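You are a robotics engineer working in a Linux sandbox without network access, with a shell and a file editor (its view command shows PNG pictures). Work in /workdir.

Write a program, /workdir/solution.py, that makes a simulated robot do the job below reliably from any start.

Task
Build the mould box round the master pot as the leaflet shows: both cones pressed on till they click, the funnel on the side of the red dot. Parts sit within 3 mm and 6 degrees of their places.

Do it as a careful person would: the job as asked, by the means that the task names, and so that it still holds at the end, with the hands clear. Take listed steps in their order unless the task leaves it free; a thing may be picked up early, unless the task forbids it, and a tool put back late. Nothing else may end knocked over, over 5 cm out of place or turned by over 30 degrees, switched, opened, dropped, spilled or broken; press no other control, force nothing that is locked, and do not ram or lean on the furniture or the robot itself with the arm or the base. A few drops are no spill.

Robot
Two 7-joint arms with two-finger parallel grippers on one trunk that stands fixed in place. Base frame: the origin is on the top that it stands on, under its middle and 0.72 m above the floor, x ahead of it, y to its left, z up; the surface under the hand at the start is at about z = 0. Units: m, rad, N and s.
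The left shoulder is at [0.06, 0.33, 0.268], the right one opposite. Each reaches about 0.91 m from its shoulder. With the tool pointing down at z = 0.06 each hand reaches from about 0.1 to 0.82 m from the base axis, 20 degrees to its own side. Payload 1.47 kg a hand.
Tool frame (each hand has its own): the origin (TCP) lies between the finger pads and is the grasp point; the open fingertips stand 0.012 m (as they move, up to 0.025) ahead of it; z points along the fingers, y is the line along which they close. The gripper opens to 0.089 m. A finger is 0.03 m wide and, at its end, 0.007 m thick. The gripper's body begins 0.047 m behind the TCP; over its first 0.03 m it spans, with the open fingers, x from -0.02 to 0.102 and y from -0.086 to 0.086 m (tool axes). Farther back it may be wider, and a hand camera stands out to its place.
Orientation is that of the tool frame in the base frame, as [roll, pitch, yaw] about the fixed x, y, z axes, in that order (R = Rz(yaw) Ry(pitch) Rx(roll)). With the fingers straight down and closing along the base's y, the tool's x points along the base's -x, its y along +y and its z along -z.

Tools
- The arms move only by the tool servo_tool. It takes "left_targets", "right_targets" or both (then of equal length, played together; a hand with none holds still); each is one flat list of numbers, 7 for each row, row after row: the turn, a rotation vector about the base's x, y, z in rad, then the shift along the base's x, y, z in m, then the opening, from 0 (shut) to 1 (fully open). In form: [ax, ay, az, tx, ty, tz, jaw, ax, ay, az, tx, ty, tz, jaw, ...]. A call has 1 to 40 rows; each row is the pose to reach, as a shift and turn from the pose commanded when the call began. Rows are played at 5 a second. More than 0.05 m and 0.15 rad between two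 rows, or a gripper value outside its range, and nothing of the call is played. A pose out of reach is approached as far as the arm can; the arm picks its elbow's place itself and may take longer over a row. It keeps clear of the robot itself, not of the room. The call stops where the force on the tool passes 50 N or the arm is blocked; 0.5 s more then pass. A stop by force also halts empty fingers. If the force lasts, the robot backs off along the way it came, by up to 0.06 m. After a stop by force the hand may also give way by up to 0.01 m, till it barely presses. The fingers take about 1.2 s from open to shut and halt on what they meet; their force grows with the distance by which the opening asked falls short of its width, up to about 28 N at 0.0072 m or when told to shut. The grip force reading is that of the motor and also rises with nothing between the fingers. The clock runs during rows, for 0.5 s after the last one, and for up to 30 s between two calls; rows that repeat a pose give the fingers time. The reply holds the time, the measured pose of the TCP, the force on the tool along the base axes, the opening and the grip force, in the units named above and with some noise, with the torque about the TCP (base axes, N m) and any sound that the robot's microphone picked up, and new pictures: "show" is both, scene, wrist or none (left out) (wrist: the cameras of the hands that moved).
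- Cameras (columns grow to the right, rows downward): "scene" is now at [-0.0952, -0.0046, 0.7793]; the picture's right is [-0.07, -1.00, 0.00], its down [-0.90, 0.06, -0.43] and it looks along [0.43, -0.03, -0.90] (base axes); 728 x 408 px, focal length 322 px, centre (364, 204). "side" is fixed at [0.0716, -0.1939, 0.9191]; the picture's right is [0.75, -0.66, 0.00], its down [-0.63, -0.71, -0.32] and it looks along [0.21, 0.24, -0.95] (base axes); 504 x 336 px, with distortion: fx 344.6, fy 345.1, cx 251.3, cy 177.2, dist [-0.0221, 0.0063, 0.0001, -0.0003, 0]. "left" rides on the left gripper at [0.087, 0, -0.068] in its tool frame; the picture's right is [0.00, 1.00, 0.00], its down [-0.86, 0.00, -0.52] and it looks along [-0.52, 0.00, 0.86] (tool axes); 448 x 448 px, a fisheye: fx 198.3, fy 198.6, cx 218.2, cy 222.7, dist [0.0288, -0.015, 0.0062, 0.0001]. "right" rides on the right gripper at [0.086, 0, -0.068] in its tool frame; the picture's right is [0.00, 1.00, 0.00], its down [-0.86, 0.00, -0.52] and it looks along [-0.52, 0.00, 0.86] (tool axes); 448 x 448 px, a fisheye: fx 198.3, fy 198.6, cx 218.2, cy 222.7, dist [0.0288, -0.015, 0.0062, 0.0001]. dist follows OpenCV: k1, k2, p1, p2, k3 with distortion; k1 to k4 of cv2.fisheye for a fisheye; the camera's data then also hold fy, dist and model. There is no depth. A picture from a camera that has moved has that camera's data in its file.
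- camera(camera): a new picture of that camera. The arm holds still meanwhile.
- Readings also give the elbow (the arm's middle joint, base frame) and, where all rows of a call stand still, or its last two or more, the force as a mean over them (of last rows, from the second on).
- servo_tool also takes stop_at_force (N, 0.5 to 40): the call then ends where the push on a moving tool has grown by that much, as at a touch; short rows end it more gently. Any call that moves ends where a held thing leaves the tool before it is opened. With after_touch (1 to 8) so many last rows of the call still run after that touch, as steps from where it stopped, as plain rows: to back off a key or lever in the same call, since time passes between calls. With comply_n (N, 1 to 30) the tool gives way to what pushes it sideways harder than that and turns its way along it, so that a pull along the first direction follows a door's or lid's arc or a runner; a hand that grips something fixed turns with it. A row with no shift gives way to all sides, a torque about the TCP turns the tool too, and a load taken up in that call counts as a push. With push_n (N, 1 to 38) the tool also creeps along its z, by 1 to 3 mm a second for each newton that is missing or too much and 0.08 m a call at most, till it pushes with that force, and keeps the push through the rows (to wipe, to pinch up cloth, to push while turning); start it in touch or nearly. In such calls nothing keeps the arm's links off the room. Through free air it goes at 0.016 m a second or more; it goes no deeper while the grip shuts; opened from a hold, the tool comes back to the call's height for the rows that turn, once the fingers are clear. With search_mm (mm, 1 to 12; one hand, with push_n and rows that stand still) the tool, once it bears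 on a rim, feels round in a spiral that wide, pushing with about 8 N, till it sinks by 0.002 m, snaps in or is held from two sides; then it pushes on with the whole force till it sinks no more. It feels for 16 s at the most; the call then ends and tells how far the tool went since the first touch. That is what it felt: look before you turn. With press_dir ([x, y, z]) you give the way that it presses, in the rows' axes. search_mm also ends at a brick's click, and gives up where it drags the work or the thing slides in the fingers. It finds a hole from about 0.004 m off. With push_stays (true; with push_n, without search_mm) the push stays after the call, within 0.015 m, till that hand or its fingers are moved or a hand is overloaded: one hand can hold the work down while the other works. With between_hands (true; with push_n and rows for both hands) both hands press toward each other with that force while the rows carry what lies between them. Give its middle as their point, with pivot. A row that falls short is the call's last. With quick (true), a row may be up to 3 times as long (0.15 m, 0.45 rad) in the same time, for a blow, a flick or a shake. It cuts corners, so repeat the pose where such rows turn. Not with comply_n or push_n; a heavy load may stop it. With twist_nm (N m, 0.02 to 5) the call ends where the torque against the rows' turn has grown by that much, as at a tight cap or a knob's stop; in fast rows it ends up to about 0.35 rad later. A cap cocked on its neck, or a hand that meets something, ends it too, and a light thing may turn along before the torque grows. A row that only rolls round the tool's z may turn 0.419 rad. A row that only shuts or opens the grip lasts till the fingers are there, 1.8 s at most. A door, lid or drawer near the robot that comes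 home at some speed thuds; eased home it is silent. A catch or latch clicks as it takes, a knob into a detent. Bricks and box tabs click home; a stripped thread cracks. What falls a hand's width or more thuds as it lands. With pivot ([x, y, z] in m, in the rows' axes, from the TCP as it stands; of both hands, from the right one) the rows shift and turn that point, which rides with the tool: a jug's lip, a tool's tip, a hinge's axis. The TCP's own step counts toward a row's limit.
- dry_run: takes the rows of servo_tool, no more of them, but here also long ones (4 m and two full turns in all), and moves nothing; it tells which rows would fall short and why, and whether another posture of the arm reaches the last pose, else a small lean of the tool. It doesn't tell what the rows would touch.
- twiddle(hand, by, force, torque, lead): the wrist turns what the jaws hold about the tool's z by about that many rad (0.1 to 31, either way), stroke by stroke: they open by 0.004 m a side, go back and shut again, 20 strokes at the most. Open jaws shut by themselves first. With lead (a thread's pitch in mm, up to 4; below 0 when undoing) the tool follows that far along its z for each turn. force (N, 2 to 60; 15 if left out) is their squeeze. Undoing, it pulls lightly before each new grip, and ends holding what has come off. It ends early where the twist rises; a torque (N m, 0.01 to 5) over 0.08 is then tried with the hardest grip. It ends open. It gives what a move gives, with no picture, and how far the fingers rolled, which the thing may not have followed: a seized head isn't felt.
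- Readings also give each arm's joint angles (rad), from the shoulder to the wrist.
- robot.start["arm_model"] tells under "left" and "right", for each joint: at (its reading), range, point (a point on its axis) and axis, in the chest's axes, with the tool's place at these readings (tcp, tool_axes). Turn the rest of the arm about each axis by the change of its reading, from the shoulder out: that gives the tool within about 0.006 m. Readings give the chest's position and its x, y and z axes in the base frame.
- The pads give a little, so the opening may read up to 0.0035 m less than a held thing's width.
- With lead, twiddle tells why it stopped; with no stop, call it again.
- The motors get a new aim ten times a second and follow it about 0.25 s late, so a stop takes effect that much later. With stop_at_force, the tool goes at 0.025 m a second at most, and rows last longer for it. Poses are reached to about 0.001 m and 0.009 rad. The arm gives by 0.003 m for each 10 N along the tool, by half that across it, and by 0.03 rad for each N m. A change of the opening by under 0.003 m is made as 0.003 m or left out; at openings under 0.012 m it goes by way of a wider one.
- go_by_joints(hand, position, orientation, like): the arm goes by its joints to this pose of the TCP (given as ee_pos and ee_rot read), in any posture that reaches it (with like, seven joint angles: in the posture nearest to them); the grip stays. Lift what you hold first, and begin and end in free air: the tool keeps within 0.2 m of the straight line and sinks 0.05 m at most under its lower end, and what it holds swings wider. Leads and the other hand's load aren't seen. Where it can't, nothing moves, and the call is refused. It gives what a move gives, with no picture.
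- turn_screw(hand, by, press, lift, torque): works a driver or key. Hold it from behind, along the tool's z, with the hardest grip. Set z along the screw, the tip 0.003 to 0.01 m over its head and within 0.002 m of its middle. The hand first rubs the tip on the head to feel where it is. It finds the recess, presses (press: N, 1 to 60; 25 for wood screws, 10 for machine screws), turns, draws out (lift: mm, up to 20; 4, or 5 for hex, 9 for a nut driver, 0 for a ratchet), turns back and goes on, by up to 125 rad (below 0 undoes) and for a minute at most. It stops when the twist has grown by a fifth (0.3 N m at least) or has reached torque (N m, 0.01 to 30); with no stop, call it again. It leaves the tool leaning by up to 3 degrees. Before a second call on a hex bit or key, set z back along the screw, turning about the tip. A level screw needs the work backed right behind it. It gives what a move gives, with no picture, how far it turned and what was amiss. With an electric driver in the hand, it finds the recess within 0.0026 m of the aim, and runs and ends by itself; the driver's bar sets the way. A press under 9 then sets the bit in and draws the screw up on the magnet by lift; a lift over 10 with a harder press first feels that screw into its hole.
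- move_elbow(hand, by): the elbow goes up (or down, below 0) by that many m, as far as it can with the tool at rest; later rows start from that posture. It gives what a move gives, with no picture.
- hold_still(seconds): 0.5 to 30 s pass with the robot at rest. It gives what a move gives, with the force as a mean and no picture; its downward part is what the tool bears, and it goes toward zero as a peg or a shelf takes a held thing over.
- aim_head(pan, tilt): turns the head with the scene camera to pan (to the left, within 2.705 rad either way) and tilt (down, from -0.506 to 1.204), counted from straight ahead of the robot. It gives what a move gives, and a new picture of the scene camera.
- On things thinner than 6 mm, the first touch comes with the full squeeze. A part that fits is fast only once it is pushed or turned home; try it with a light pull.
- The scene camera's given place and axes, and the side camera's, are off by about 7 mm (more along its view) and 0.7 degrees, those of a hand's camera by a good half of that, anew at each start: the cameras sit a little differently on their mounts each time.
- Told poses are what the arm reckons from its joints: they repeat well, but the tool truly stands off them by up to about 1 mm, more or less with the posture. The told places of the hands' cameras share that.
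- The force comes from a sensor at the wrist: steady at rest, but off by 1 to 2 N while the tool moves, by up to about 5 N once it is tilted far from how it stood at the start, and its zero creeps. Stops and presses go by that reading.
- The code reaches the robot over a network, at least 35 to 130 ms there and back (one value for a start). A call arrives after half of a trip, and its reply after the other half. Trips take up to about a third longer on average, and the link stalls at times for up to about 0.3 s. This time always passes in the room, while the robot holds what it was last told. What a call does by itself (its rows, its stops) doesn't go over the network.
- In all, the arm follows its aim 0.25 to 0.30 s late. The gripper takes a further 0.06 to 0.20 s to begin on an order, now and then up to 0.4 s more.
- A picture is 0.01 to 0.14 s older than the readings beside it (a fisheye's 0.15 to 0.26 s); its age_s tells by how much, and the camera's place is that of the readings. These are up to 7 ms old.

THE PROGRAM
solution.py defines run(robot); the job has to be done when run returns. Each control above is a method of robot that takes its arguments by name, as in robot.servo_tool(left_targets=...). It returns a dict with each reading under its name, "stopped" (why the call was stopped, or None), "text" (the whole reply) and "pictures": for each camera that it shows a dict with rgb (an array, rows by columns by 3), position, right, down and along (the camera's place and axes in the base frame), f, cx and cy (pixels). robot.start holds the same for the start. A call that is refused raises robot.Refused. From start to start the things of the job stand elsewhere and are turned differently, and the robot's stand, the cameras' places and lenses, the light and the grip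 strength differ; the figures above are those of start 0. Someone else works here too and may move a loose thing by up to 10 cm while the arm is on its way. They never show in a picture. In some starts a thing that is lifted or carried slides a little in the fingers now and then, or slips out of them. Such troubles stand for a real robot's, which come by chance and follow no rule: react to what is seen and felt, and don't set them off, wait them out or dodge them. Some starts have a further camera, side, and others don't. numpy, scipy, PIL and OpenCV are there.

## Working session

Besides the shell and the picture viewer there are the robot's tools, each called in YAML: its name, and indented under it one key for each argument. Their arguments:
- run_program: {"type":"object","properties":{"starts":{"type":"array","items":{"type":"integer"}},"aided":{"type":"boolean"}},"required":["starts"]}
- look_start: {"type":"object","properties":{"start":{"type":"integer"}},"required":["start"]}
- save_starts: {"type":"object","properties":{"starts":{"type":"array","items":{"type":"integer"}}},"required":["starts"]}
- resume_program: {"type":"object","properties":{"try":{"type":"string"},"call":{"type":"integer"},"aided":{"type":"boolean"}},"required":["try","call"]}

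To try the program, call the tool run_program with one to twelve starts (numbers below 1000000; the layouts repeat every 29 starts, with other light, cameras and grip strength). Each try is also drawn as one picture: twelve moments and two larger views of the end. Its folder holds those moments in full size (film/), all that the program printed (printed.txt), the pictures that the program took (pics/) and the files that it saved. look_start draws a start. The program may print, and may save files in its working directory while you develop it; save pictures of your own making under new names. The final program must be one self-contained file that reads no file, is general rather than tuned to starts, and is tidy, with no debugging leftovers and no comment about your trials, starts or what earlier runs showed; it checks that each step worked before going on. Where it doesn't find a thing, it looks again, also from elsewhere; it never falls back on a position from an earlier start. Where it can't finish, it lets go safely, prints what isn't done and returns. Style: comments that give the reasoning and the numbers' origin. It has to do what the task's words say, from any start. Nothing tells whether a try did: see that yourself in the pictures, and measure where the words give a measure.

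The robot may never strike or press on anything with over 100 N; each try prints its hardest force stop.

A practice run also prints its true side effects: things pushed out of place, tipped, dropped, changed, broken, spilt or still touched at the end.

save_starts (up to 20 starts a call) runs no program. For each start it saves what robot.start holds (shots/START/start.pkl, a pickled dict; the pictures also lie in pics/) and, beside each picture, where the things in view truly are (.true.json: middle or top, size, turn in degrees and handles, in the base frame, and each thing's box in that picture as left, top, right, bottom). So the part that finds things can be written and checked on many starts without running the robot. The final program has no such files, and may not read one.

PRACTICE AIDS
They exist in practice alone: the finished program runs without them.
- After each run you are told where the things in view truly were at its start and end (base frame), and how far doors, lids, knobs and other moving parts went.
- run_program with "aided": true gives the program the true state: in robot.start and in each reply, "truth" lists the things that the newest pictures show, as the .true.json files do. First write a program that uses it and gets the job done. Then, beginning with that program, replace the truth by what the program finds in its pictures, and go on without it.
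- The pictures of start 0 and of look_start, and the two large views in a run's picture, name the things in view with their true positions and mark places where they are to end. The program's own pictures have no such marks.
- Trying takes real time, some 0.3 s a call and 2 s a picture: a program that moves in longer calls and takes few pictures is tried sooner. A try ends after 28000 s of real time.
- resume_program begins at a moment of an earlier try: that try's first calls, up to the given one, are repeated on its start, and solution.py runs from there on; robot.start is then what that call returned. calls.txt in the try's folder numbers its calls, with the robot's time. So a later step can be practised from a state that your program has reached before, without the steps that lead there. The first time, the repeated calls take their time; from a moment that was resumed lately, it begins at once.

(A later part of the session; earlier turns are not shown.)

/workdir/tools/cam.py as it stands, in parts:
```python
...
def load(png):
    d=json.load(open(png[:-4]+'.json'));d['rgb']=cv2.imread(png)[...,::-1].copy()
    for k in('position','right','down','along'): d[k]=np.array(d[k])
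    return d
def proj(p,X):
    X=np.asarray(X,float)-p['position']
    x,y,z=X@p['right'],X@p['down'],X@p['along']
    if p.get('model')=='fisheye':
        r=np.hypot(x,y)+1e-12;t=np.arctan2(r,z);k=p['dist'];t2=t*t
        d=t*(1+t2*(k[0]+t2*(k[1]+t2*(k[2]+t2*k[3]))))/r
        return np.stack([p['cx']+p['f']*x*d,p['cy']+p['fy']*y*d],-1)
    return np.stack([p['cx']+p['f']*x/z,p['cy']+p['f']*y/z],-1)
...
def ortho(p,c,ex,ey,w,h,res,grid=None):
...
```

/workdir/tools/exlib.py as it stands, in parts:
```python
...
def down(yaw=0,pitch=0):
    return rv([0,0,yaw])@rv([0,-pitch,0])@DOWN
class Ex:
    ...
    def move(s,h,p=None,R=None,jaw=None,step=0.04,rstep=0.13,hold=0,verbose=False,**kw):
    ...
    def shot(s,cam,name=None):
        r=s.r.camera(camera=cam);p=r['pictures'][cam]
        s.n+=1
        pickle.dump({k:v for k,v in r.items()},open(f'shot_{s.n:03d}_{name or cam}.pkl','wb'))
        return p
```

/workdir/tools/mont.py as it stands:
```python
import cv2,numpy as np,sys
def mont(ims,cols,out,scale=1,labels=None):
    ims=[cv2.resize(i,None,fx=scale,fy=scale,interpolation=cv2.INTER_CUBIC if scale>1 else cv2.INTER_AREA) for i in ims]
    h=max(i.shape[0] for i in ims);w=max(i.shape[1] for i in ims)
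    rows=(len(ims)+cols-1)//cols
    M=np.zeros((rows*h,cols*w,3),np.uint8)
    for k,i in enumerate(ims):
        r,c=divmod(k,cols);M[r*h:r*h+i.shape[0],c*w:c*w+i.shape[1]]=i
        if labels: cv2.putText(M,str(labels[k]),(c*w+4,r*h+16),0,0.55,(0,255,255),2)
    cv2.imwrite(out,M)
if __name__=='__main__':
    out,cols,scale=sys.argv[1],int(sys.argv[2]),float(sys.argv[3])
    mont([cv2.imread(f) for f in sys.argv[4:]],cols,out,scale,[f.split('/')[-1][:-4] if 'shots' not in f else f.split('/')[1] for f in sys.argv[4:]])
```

```bash
cd /workdir; grep -E "TOUCH|^\[" runs/006_start0/printed.txt | cut -c1-80; grep -A28 "TOUCH t0 " runs/006_start0/printed.txt | cut -c1-250| head -32; python tools/mont.py view/a.png 4 1 $(ls runs/006_start0/pics/*right.png | sed -n 2,17p)
```

```text
[1.534, 0.326, -0.761, 2.231, 0.346, 0.703, -2.611]
[1.932, -0.056, -1.023, 2.459, -0.613, 0.578, -1.74]
[1.918, 0.086, -1.173, 2.334, 0.113, 0.775, -1.681]
[1.88, -0.099, -1.1, 2.459, -0.131, 0.733, -0.691]
[1.859, 0.037, -0.995, 2.532, 0.058, 0.59, -0.024]
[2.046, 0.152, -1.086, 2.464, 0.234, 0.618, 0.77]
[2.7, 0.264, -1.538, 2.679, -0.503, 0.316, 1.655]
[2.128, 0.188, -1.171, 2.314, 0.25, 0.768, 1.536]
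[2.129, -0.185, -1.227, 2.276, -0.216, 0.937, 1.038]
TOUCH boss [0.3447, -0.0004, 0.0507] [0.3, -0.3, 0.9] 0.0 stopped in row 9 (righ
TOUCH plate [0.345, 0.0753, 0.0396] [0.4, -0.3, 0.6] 0.0 stopped in row 10 (righ
TOUCH t0 [0.2001, 0.0498, 0.024] [0.8, 0.1, 0.8] 0.0 stopped in row 7 (right han
TOUCH t0.15 [0.2, 0.0505, 0.0247] [0.1, -0.4, 0.6] 0.0129 stopped in row 7 (righ
TOUCH t0.3 [0.1999, 0.0496, 0.0246] [0.2, -0.2, 1.2] 0.0269 stopped in row 7 (ri
TOUCH t0.45 [0.1996, 0.0497, 0.0236] [-0.2, -0.6, 1.1] 0.0401 stopped in row 8 (
TOUCH t0.6 [0.2005, 0.0511, 0.0219] [0.8, -0.3, 0.8] 0.0527 stopped in row 9 (ri
TOUCH t0.8 [0.2001, 0.0494, 0.018] [0.6, 0.4, 0.8] 0.0707 stopped in row 11 (rig
TOUCH t1 [0.1998, 0.0501, 0.0119] [0.5, -0.1, 0.9] 0.0887 stopped in row 14 (rig
TOUCH t0 [0.2001, 0.0498, 0.024] [0.8, 0.1, 0.8] 0.0 stopped in row 7 (right hand): the force on the tool changed by as much as was asked; the commanded pose now lies on the row's line, as far along as the tool got
time_s: 41.7
left_ee_pos: [0.3005, 0.599, 0.3505]
left_ee_rot: [3.14, 0.0, -3.14]
left_force: [-0.7, -0.3, 0.0]
left_ft_torque: [0.04, -0.11, 0.0]
left_opening: 0.0887
left_grip_force: 0.0
left_joint angles: [1.011, -1.292, -0.806, 1.965, -0.939, 2.105, -3.016]
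left_elbow: [-0.0519, 0.5802, 0.384]
right_ee_pos: [0.2001, 0.0498, 0.024]
right_ee_rot: [-3.14, -0.001, 0.001]
right_force: [0.8, 0.1, 0.8]
right_ft_torque: [0.03, 0.09, 0.0]
right_opening: 0.0
right_grip_force: 22.0
right_joint angles: [2.166, 0.335, -0.892, 2.466, 0.541, 0.522, 0.82]
right_elbow: [0.0218, -0.2018, 0.5341]
right joints allow a turn about the tool's z of: [2.443, -4.189]
chest position: [0.0001, 0.0002, 0.2682]
chest axes: [[1.0, 0.0, 0.0], [0.0, 1.0, 0.0], [0.0, 0.0, 1.0]]
head pan, tilt: [-0.072, 1.122]
stopped in row 7 (right hand): the force on the tool changed by as much as was asked; the commanded pose now lies on the row's line, as far along as the tool got
right err [ 0.1  0.  -0.6] [ 0.004 -0.001 -0.001] F [0.4, -0.4, 0.4] op 0.0 21.5 None t 42.5
right err [-0.4  0.  -0.2] [ 0.004 -0.001 -0.001] F [0.4, -0.3, 0.2] op 0.0129 0.1 None t 44.6
right err [ 0.   0.5 19.7] [ 0.002 -0.001 -0.001] F [0.1, -0.4, 0.6] op 0.0129 0.0 stopped in row 7 (right hand): the force on the tool changed by as much as was asked; the commanded pose now lies on the row's line, as far along as the tool got t 46.
TOUCH t0.15 [0.2, 0.0505, 0.0247] [0.1, -0.4, 0.6] 0.0129 stopped in row 7 (right hand): the force on the tool changed by as much as was asked; the commanded pose now lies on the row's line, as far along as the tool got
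right err [ 0.  -0.6 -0.6] [-0.002 -0.    -0.002] F [0.5, -0.1, 0.0] op 0.0129 0.0 None t 47.4
right err [-0.6  0.  -0.3] [-0.002 -0.    -0.002] F [0.6, 0.0, 0.1] op 0.0269 0.0 None t 49.5
```

View /workdir/view/a.png

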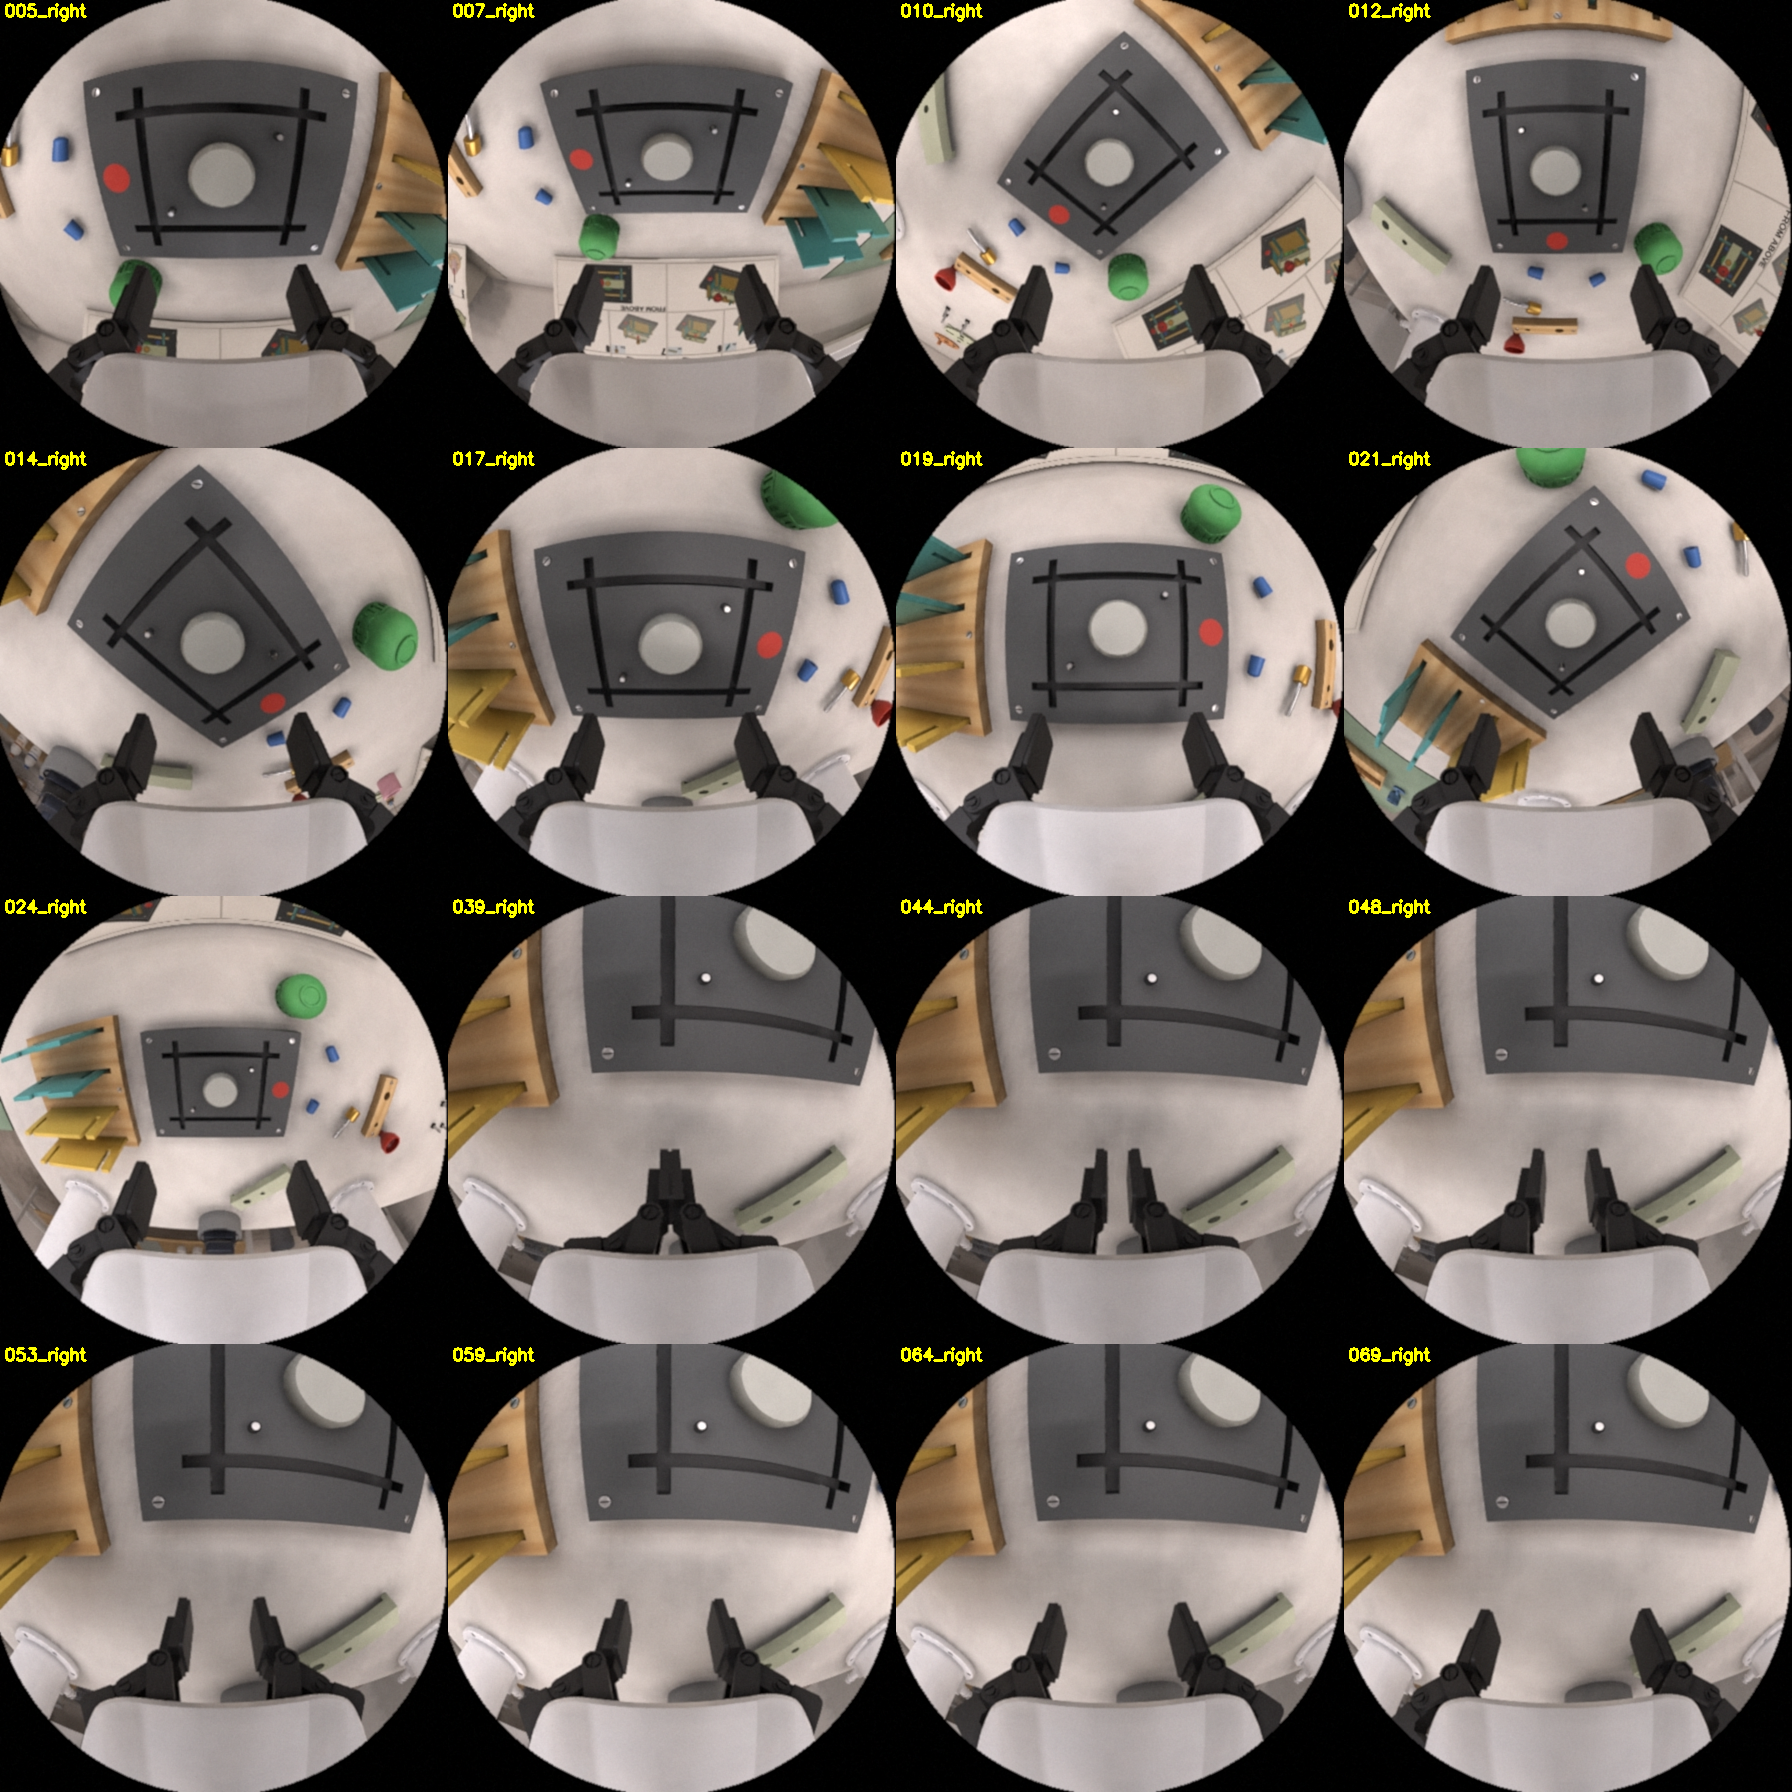

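```bash
cd /workdir; cat > tools/edge.py <<'E'
import numpy as np,cv2
from scipy.spatial.transform import Rotation as Rot
from scipy.optimize import least_squares
from cam import *
def rv(v): return Rot.from_rotvec(v).as_matrix()
def corr(p,c):
    A=np.stack([p['right'],p['down'],p['along']],1)
    U,_,V=np.linalg.svd(A);A=U@V
    q=dict(p);B=A@rv(c[3:6]);q['position']=p['position']+A@c[:3]
    q['right'],q['down'],q['along']=B.T
    return q
def measure(p,chan,P,T,O,L):
    uv=proj(p,P);t=proj(p,P+1e-4*T)-uv;t/=np.linalg.norm(t,axis=1,keepdims=True)
    n=np.stack([t[:,1],-t[:,0]],1);n*=np.sign(((proj(p,P+1e-4*O)-uv)*n).sum(1))[:,None]
    s=np.arange(-L-1,L+1.01,0.25)
    prof=0
    for k in(-1,0,1):
        g=(uv[:,None]+s[None,:,None]*n[:,None]+k*t[:,None]).astype(np.float32)
        prof=prof+cv2.remap(chan,g[...,0],g[...,1],cv2.INTER_CUBIC)/3
    from scipy.ndimage import gaussian_filter1d
    G=gaussian_filter1d(prof,2.5,axis=1,order=1)*4
    k=G[:,4:-4].argmax(1)+4;i=np.arange(len(k))
    a,b,c=G[i,k-1],G[i,k],G[i,k+1]
    d=s[k]+0.25*np.clip(0.5*(a-c)/(a-2*b+c-1e-9),-1,1)
    ok=(k>4)&(k<len(s)-5)&(np.hypot(uv[:,0]-224,uv[:,1]-224)<215)
    return uv+d[:,None]*n,n,b*ok
E
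cat > tools/fitplate.py <<'E'
import sys,glob;sys.path.insert(0,'tools')
from edge import *
F=sorted(glob.glob('runs/006_start0/pics/*right.png'))[1:10]
V=[load(f) for f in F]
names='hx hy gx gy wl ws ll ls doty dotr bossr bossz'.split()
d0=np.array([.075,.095,.044,.053,.0035,.0035,.071,.062,.078,.011,.02,.0265])
def model(d):
    hx,hy,gx,gy,wl,ws,ll,ls,doty,dotr,br,bz=d;P=[];T=[];O=[];K=[]
    def seg(a,b,o,n,k):
        a=np.array([*a,.016]);b=np.array([*b,.016])
        for t in(np.arange(n)+.5)/n: P.append(a+(b-a)*t);T.append((b-a)/np.linalg.norm(b-a));O.append([*o,0]);K.append(k)
    for s in(-1,1):
        seg((s*hx,-hy*.95),(s*hx,hy*.95),(s,0),20,0);seg((-hx*.95,s*hy),(hx*.95,s*hy),(0,s),20,0)
        for e in(-1,1):
            seg((s*gx+e*wl,-.045),(s*gx+e*wl,.045),(e,0),14,1);seg((-.036,s*gy+e*ws),(.036,s*gy+e*ws),(0,e),12,1)
            seg((s*gx-.001,e*ll),(s*gx+.001,e*ll),(0,e),2,1);seg((e*ls,s*gy-.001),(e*ls,s*gy+.001),(e,0),2,1)
    for a in np.arange(24)*np.pi/12:
        u=np.array([np.cos(a),np.sin(a),0]);t=np.array([-u[1],u[0],0])
        P.append(np.array([0,-doty,.016])+dotr*u);T.append(t);O.append(-u);K.append(2)
        P.append(np.array([0,0,bz])+br*u);T.append(t);O.append(-u);K.append(3)
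    return map(np.array,(P,T,O,K))
def world(x):
    P,T,O,K=model(x[10:22]);R=rv([0,0,x[2]]);return P@R.T+[x[0],x[1],x[3]],T@R.T,O@R.T,K
x=np.r_[.345,0,0,0,np.zeros(6),d0]
for L in(9,7,5,3,2,2):
    obs=[];P,T,O,K=world(x)
    for v in V:
        q=corr(v,x[4:10]);g=v['rgb'].astype(np.float32)
        uv,n,w=measure(q,g.mean(2),P,T,O,L)
        u2,n2,w2=measure(q,g[...,0]-g[...,1],P,T,O,L);uv[K==2]=u2[K==2];w[K==2]=w2[K==2]
        side=((q['position']-P)*O).sum(1)
        ok=(w>2)&~((K==0)&(side>-0.003))&~((K==3)&(side<0.003))&(uv[:,1]<262)
        obs.append((ok,uv[ok],n[ok]))
    def res(x):
        P=world(x)[0]
        return np.concatenate([((proj(corr(v,x[4:10]),P[ok])-uv)*n).sum(1) for v,(ok,uv,n) in zip(V,obs)]+[(x[10:22]-d0)*20])
    r=least_squares(res,x,loss='soft_l1',f_scale=.3,x_scale=1e-3);x=r.x
    print(L,len(r.fun),np.median(abs(r.fun)),np.round(x[:10]*1000,2))
print(dict(zip(names,np.round(x[10:]*1000,2).tolist())))
np.save('view/cal0.npy',x)
P=world(x)[0]
for v,(ok,uv,n) in zip(V,obs):
    f=lambda c:((proj(corr(corr(v,x[4:10]),c),P[ok])-uv)*n).sum(1)
    r=least_squares(f,np.zeros(6),loss='soft_l1',f_scale=.3,x_scale=1e-3)
    print(np.round(np.median(abs(f(np.zeros(6)))),2),np.round(np.median(abs(r.fun)),2),np.round(r.x*1000,2))
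from mont import mont
mont([ortho(corr(V[i],x[4:10]),[x[0],x[1],0.016+x[3]],[0,-1,0],[-1,0,0],0.2,0.16,0.00025,0.01) for i in(0,3,5,6)],2,'view/b.png')
E
python tools/fitplate.py
```

```text
9 1626 0.6529992572205565 [339.29  -1.53 -26.88   0.34  -2.74  -1.36  -7.6    5.77  -0.95  31.3 ]
7 2036 0.27155996403685534 [337.97  -1.84  -7.63  -1.7   -2.3   -5.03  -8.02  -3.99   1.33  12.38]
5 2042 0.2666724420703516 [337.97  -1.86  -6.97  -1.69  -2.35  -4.99  -8.06  -3.89   1.73  11.8 ]
3 2042 0.2708518249719928 [337.97  -1.86  -6.81  -1.7   -2.35  -4.99  -8.05  -3.9    1.78  11.63]
2 2040 0.2694446262934132 [337.97  -1.86  -6.94  -1.68  -2.35  -4.99  -8.06  -3.91   1.76  11.72]
2 2040 0.2692525697791829 [337.97  -1.86  -6.93  -1.68  -2.35  -4.99  -8.05  -3.91   1.77  11.71]
{'hx': 75.14, 'hy': 95.08, 'gx': 44.09, 'gy': 53.14, 'wl': 3.18, 'ws': 3.28, 'll': 70.46, 'ls': 75.2, 'doty': 77.55, 'dotr': 11.17, 'bossr': 20.89, 'bossz': 24.99}
0.54 0.1 [-0.14 -0.36 -0.03 -4.76 -1.99 -0.22]
0.25 0.11 [ 0.01 -1.16 -0.82 -7.39 -0.12  2.01]
0.1 0.08 [ 0.   -0.29 -0.17 -1.1   0.04  0.26]
0.25 0.11 [ 0.6  -0.66 -0.22 -2.22 -4.03 -1.59]
0.42 0.1 [ 0.78 -0.63  0.   -0.78 -3.88 -2.05]
0.26 0.09 [ 1.46 -0.27 -0.28 -3.99 -6.84 -4.44]
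0.31 0.13 [ 0.12  0.06  0.81  2.41 -1.18 -0.68]
0.25 0.11 [ 1.02 -1.48  0.02 -7.78 -2.7  -1.83]
0.19 0.11 [ 1.91 -0.75 -0.3  -3.43 -5.33 -5.62]
```

```bash
cd /workdir; sed -i 's/.071,.062,.078/.071,.062,.078/' tools/fitplate.py; cat >> tools/fitplate.py <<'E'
for v,(ok,uv,n) in zip(V,obs):
    c0=np.array([x[0],x[1],.016])
    f=lambda c:((proj(corr(v,x[4:10]),(P[ok]-c0)@rv(c[3:]).T+c0+c[:3])-uv)*n).sum(1)
    r=least_squares(f,np.zeros(6),loss='soft_l1',f_scale=.3,x_scale=1e-3)
    print('plate shift',np.round(r.x*1000,2),v['age_s'])
E
python tools/fitplate.py | tail -9
```

```text
plate shift [-0.28  0.41 -0.03  1.85  4.74  0.87] 0.214
plate shift [ 0.29 -0.11 -0.28 -1.46  7.38  1.42] 0.22
plate shift [ 0.08 -0.12 -0.04  0.68  0.88  0.21] 0.209
plate shift [ 0.15 -0.31  0.02  2.18 -4.29  0.75] 0.207
plate shift [-0.45 -0.19  0.27 -2.38 -3.76  0.27] 0.216
plate shift [ 0.14  0.42 -0.3  -8.17 -3.96 -0.21] 0.215
plate shift [-0.22 -0.07  0.76 -1.21  2.42 -0.57] 0.202
plate shift [ 0.37  0.32  0.4  -7.73 -3.38 -0.12] 0.221
plate shift [-0.01  0.4  -0.19 -7.5  -3.37 -2.03] 0.197
```

View /workdir/view/b.png

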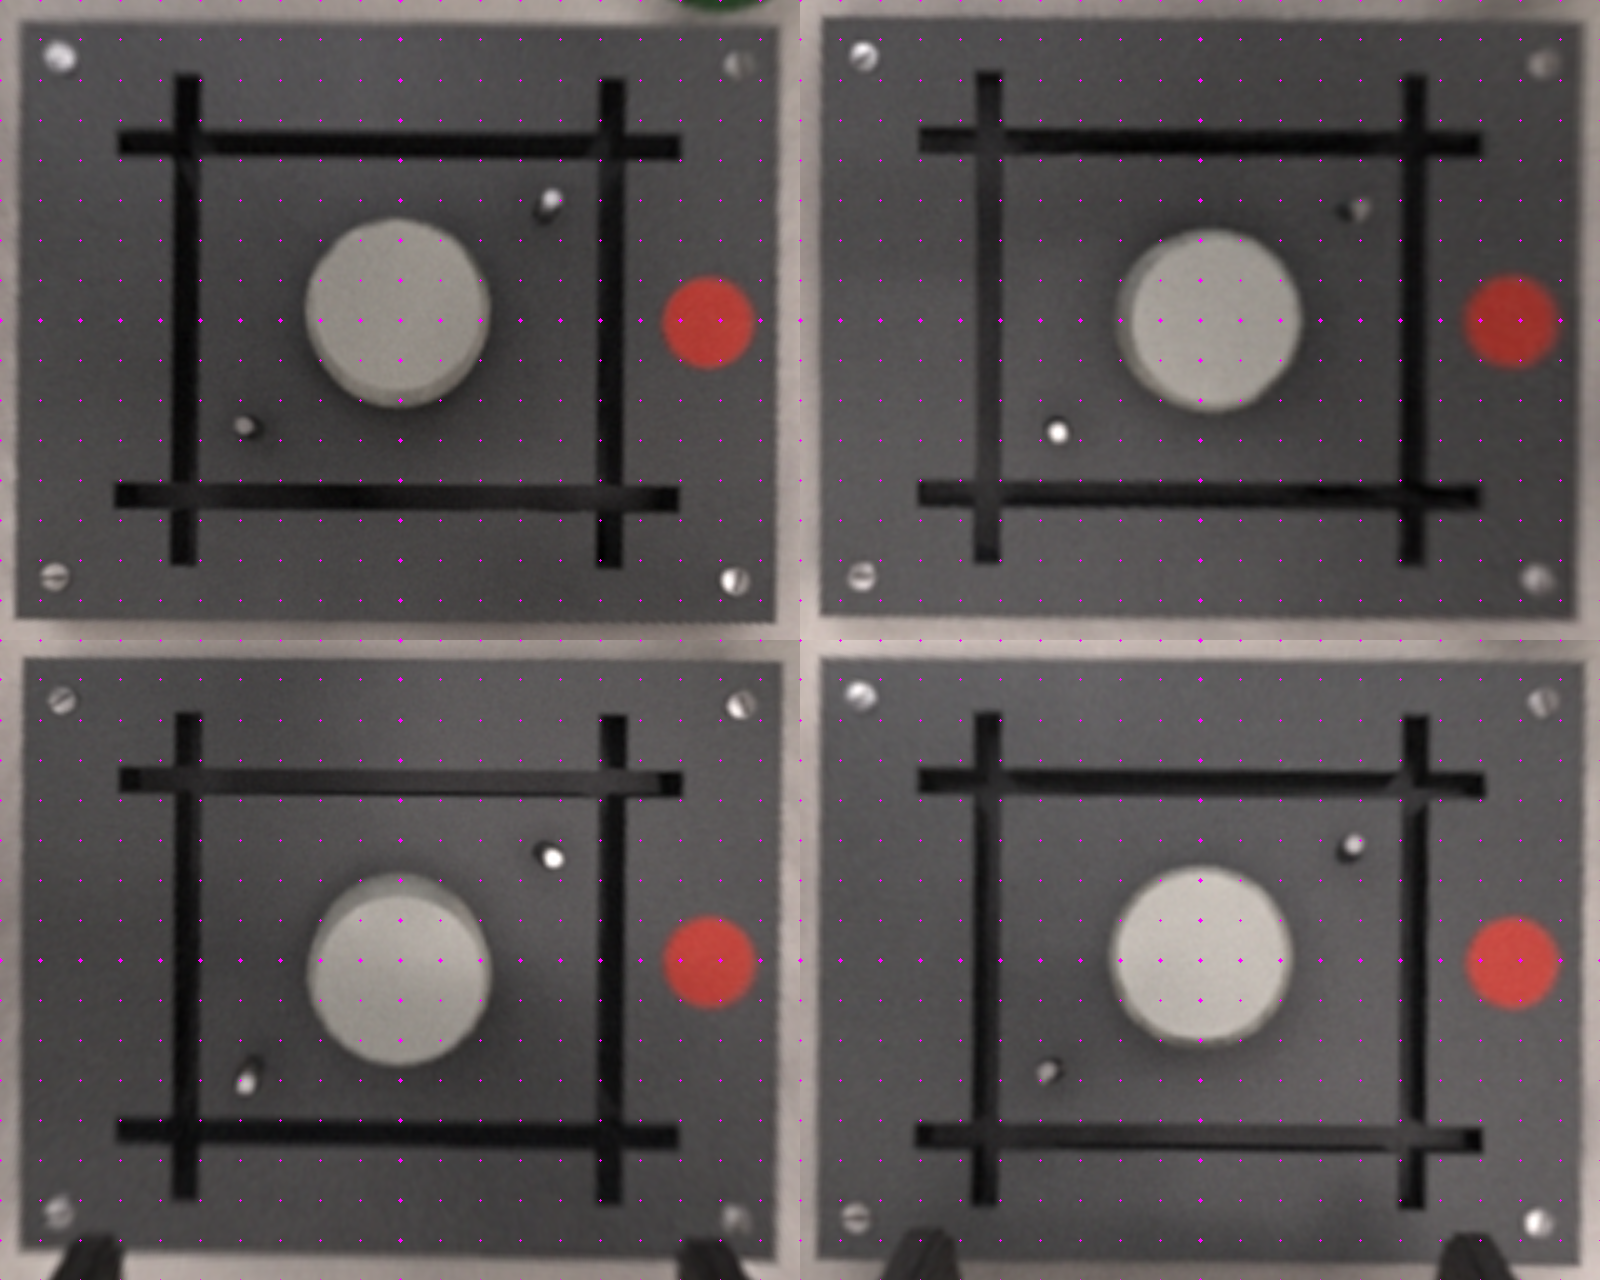

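```bash
cd /workdir; cat tools/exlib.py > solution.py; cat >> solution.py <<'E'
def camto(e,h,c,R):
    p=np.array(c)-R@np.array([0.087,0,-0.068])
    e.move(h,[*e.cmd[h][0][:2],0.2])
    e.move(h,[p[0],p[1],0.2],R,rstep=0.14)
    e.move(h,p,R,hold=2); e.shot(h)
def look(e,h,tgt,yaw,dist,z,pit):
    c=np.array([tgt[0]-dist*np.cos(yaw),tgt[1]-dist*np.sin(yaw),z]);camto(e,h,c,down(yaw,pit))
def run(robot):
    e=Ex(robot)
    e.move('left',[0.3,0.6,0.35])
    look(e,'right',[0.454,-0.089],np.radians(80),0.10,0.05,1.0)    # pot
    look(e,'right',[0.308,-0.133],np.radians(-20),0.0,0.097,0.0)    # cone top
    look(e,'right',[0.308,-0.133],np.radians(-194+360-180),0.07,0.05,0.9)    # cone from nose
    look(e,'right',[0.39,-0.146],np.radians(-57),0.06,0.06,0.8)    # cone
    look(e,'right',[0.281,-0.202],np.radians(-20),0.0,0.1,0.0)    # pin top
    look(e,'right',[0.253,-0.311],np.radians(-60),0.11,0.05,1.0)    # funnel
    look(e,'right',[0.253,-0.311],np.radians(-90),0.0,0.12,0.0)    # funnel top
    look(e,'right',[0.138,-0.078],np.radians(-137),0.11,0.05,1.0)    # bridge side
    look(e,'right',[0.138,-0.078],np.radians(-137),0.0,0.11,0.0)    # bridge top
    look(e,'right',[0.422,0.215],np.radians(-180),0.09,0.16,0.3)    # short wall
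    e.move('right',[0.3,-0.1,0.25],down(-np.pi))
    e.move('right',[0.35,-0.03,0.22],down(-np.pi),jaw=0.3)
    # gripper seen from the other hand
    e.move('left',[0.33,0.3,0.35],down(-0.8))
    e.move('left',[0.35,0.16,0.33],down(-np.pi/2,0.8),hold=2);e.shot('left')
    e.move('right',[0.35,-0.03,0.22],down(-np.pi/2),hold=2);e.shot('left')
    e.move('right',[0.35,-0.03,0.22],down(-np.pi/2),jaw=1,hold=6);e.shot('left')
E
```

```text
(no output)
```

run_program:
  starts: [0]
  aided: true

```text
start 0: the program ran to its end; ended at 78 s after 50 calls; force stops 0; side effects: none; picture: runs/007_start0/film.png
truly, at the start (base frame, m): master pot middle [0.454, -0.089, 0.024], turned 87.0 degrees; long wall middle [0.257, 0.215, 0.046], turned -90.0 degrees; short wall middle [0.367, 0.215, 0.046], turned -90.0 degrees; long wall middle [0.312, 0.215, 0.046], turned -90.0 degrees; short wall middle [0.422, 0.215, 0.046], turned -90.0 degrees; pouring bridge middle [0.138, -0.078, 0.012], turned 133.0 degrees; weight pin middle [0.281, -0.202, 0.01], turned 63.0 degrees; small funnel middle [0.253, -0.311, 0.021], turned -108.0 degrees; register cone middle [0.308, -0.133, 0.007], turned 166.0 degrees; register cone middle [0.39, -0.146, 0.007], turned 33.0 degrees; mould box leaflet middle [0.635, -0.001, 0.128], turned -91.0 degrees
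truly, at the end (base frame, m): master pot middle [0.454, -0.089, 0.024], turned 87.0 degrees; long wall middle [0.257, 0.215, 0.046], turned -90.0 degrees; short wall middle [0.367, 0.215, 0.046], turned -90.0 degrees; long wall middle [0.312, 0.215, 0.046], turned -90.0 degrees; short wall middle [0.422, 0.215, 0.046], turned -90.0 degrees; pouring bridge middle [0.138, -0.078, 0.012], turned 133.0 degrees; weight pin middle [0.281, -0.202, 0.01], turned 63.0 degrees; small funnel middle [0.253, -0.311, 0.021], turned -108.0 degrees; register cone middle [0.308, -0.133, 0.007], turned 166.0 degrees; register cone middle [0.39, -0.146, 0.007], turned 33.0 degrees; mould box leaflet middle [0.635, -0.001, 0.128], turned -91.0 degrees
005 0.001] F [0.4, 0.1, 0.1] op 0.0887 0.1 None t 21.9
right err [ 0.4 -0.9  0.2] [-0.005 -0.002  0.   ] F [0.6, 0.2, 0.7] op 0.0887 0.1 None t 23.7
right err [ 0.1 -0.6 -0.2] [-0.    -0.001  0.001] F [0.2, 0.1, 0.5] op 0.0887 0.0 None t 25.5
right err [ 0.1 -0.8 -0.2] [ 0.001 -0.     0.   ] F [0.8, 0.6, 0.2] op 0.0887 0.1 None t 27.0
right err [-0.1 -0.8 -0.6] [ 0.001 -0.002  0.005] F [0.4, 0.0, 0.3] op 0.0887 0.1 None t 29.2
right err [-0.1 -0.7  0.2] [-0.001 -0.004  0.003] F [0.3, -0.6, 0.1] op 0.0887 0.0 None t 31.2
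right err [-0.5 -0.5 -0.4] [-0.001 -0.005  0.003] F [0.3, -0.3, 0.5] op 0.0887 0.1 None t 32.9
right err [ 0.1 -0.8 -0.3] [-0.    -0.004  0.003] F [0.6, -0.1, 0.3] op 0.0887 0.2 None t 35.3
right err [-0.1 -1.1  0.1] [-0.001  0.002  0.001] F [0.6, 0.1, 0.4] op 0.0887 0.0 None t 36.9
right err [-0.2 -0.5 -0.7] [0.004 0.003 0.002] F [0.3, 0.2, 0.6] op 0.0887 0.1 None t 38.2
right err [ 0.4 -0.8 -0.2] [0.005 0.001 0.   ] F [0.8, -0.4, 0.7] op 0.0887 0.1 None t 40.5
right err [-0.1 -0.7  0.2] [0.002 0.001 0.   ] F [0.3, -0.1, 0.1] op 0.0887 0.0 None t 42.3
right err [ 0.2 -1.   0. ] [-0.002  0.001  0.   ] F [0.8, -0.5, 0.2] op 0.0887 0.1 None t 43.8
right err [ 0.8 -0.9  0.4] [ 0.001 -0.002 -0.002] F [0.1, -0.2, 0.2] op 0.0887 0.0 None t 47.1
right err [-0.4  0.1  0.3] [ 0.001 -0.002 -0.003] F [0.2, -0.3, 0.5] op 0.0887 0.2 None t 49.5
right err [-0.1 -0.6 -0.1] [ 0.003 -0.004 -0.004] F [0.1, -0.2, 0.2] op 0.0887 0.0 None t 50.8
right err [-0.2 -0.6  0.2] [ 0.003 -0.001 -0.005] F [0.7, -0.2, 0.4] op 0.0887 0.1 None t 53.0
right err [-0.1 -1.  -0.1] [ 0.003  0.002 -0.003] F [0.1, 0.2, -0.1] op 0.0887 0.0 None t 55.4
right err [-0.1 -0.7 -0.5] [ 0.007  0.001 -0.004] F [0.7, 0.1, 0.2] op 0.0887 0.0 None t 56.9
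right err [-1.   0.5  1.3] [ 0.003 -0.002 -0.001] F [-0.1, 0.3, 0.8] op 0.0887 0.0 None t 60.7
right err [-0.2 -0.6 -0.4] [ 0.003 -0.002 -0.003] F [0.7, 0.1, 0.1] op 0.0887 0.1 None t 62.1
right err [-0.1 -0.5 -0.4] [ 0.004 -0.002  0.002] F [0.6, 0.0, 0.5] op 0.0887 0.1 None t 64.7
right err [ 0.4 -0.1 -0.4] [ 0.001 -0.002  0.   ] F [0.1, -0.3, 0.4] op 0.0265 0.2 None t 66.0
left err [-0.4  0.8 -0.1] [-0.003 -0.     0.   ] F [-0.6, -0.4, 0.2] op 0.0887 0.0 None t 69.0
left err [-4.6 29.5  4.7] [0.159 0.066 0.151] F [-0.9, 0.3, 0.1] op 0.0887 0.0 None t 71.2
right err [ 0.2 -0.2 -0.4] [0.002 0.004 0.   ] F [0.7, -0.2, 0.3] op 0.0265 0.0 None t 74.9
right err [ 0.2 -0.2 -0.5] [-0.     0.004  0.   ] F [0.6, -0.3, 0.4] op 0.0887 0.1 None t 78.0
```

```bash
cd /workdir; python - <<'E'
import sys,glob;sys.path.insert(0,'tools')
from edge import *;from mont import mont
x=np.load('view/cal0.npy')
F=sorted(glob.glob('runs/007_start0/pics/*right.png'))[1:]
V=[corr(load(f),x[4:10]) for f in F]
o=np.array([-.002,-.002,-.0017]);Z=np.array([0,0,1.])
def d(a): return np.array([np.cos(np.radians(a)),np.sin(np.radians(a)),0])
W=[]
W.append(ortho(V[0],o+[.454,-.089,.024],d(-10),-Z,.07,.07,.00016,.01))
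W.append(ortho(V[1],o+[.308,-.133,.007],d(-90),-d(0),.035,.035,.00008,.005))
W.append(ortho(V[2],o+[.308,-.133,.007],d(-104),-Z*.8-d(-14)*.6,.035,.035,.00008,.005))
W.append(ortho(V[3],o+[.39,-.146,.007],d(-147),-Z*.8-d(-57)*.6,.035,.035,.00008,.005))
W.append(ortho(V[4],o+[.281,-.202,.01],d(-90),-d(0),.07,.07,.00016,.01))
W.append(ortho(V[5],o+[.253,-.311,.021],d(-150),-Z,.07,.07,.00016,.01))
W.append(ortho(V[6],o+[.253,-.311,.042],d(-90),-d(0),.07,.07,.00016,.01))
mont(W,4,'view/a.png')
W=[ortho(V[7],o+[.138,-.078,.012]+d(43)*.017,d(133),-Z,.15,.05,.00016,.01),ortho(V[8],o+[.138,-.078,.024],d(133),d(43),.15,.05,.00016,.01),
ortho(V[9],o+[.425,.215,.046],d(90),-Z,.15,.1,.00016,.01),
ortho(corr(load('runs/005_start0/pics/032_right.png'),x[4:10]),o+[.254,.215,.046],d(-90),-Z,.15,.1,.00016,.01)]
cv2.imwrite('view/b.png',np.vstack([np.hstack(W[:2]),np.hstack(W[2:])]))
mont([cv2.imread(f) for f in sorted(glob.glob('runs/007_start0/pics/*left.png'))[1:]],3,'view/c.png',1.2)
E
```

```text
(no output)
```

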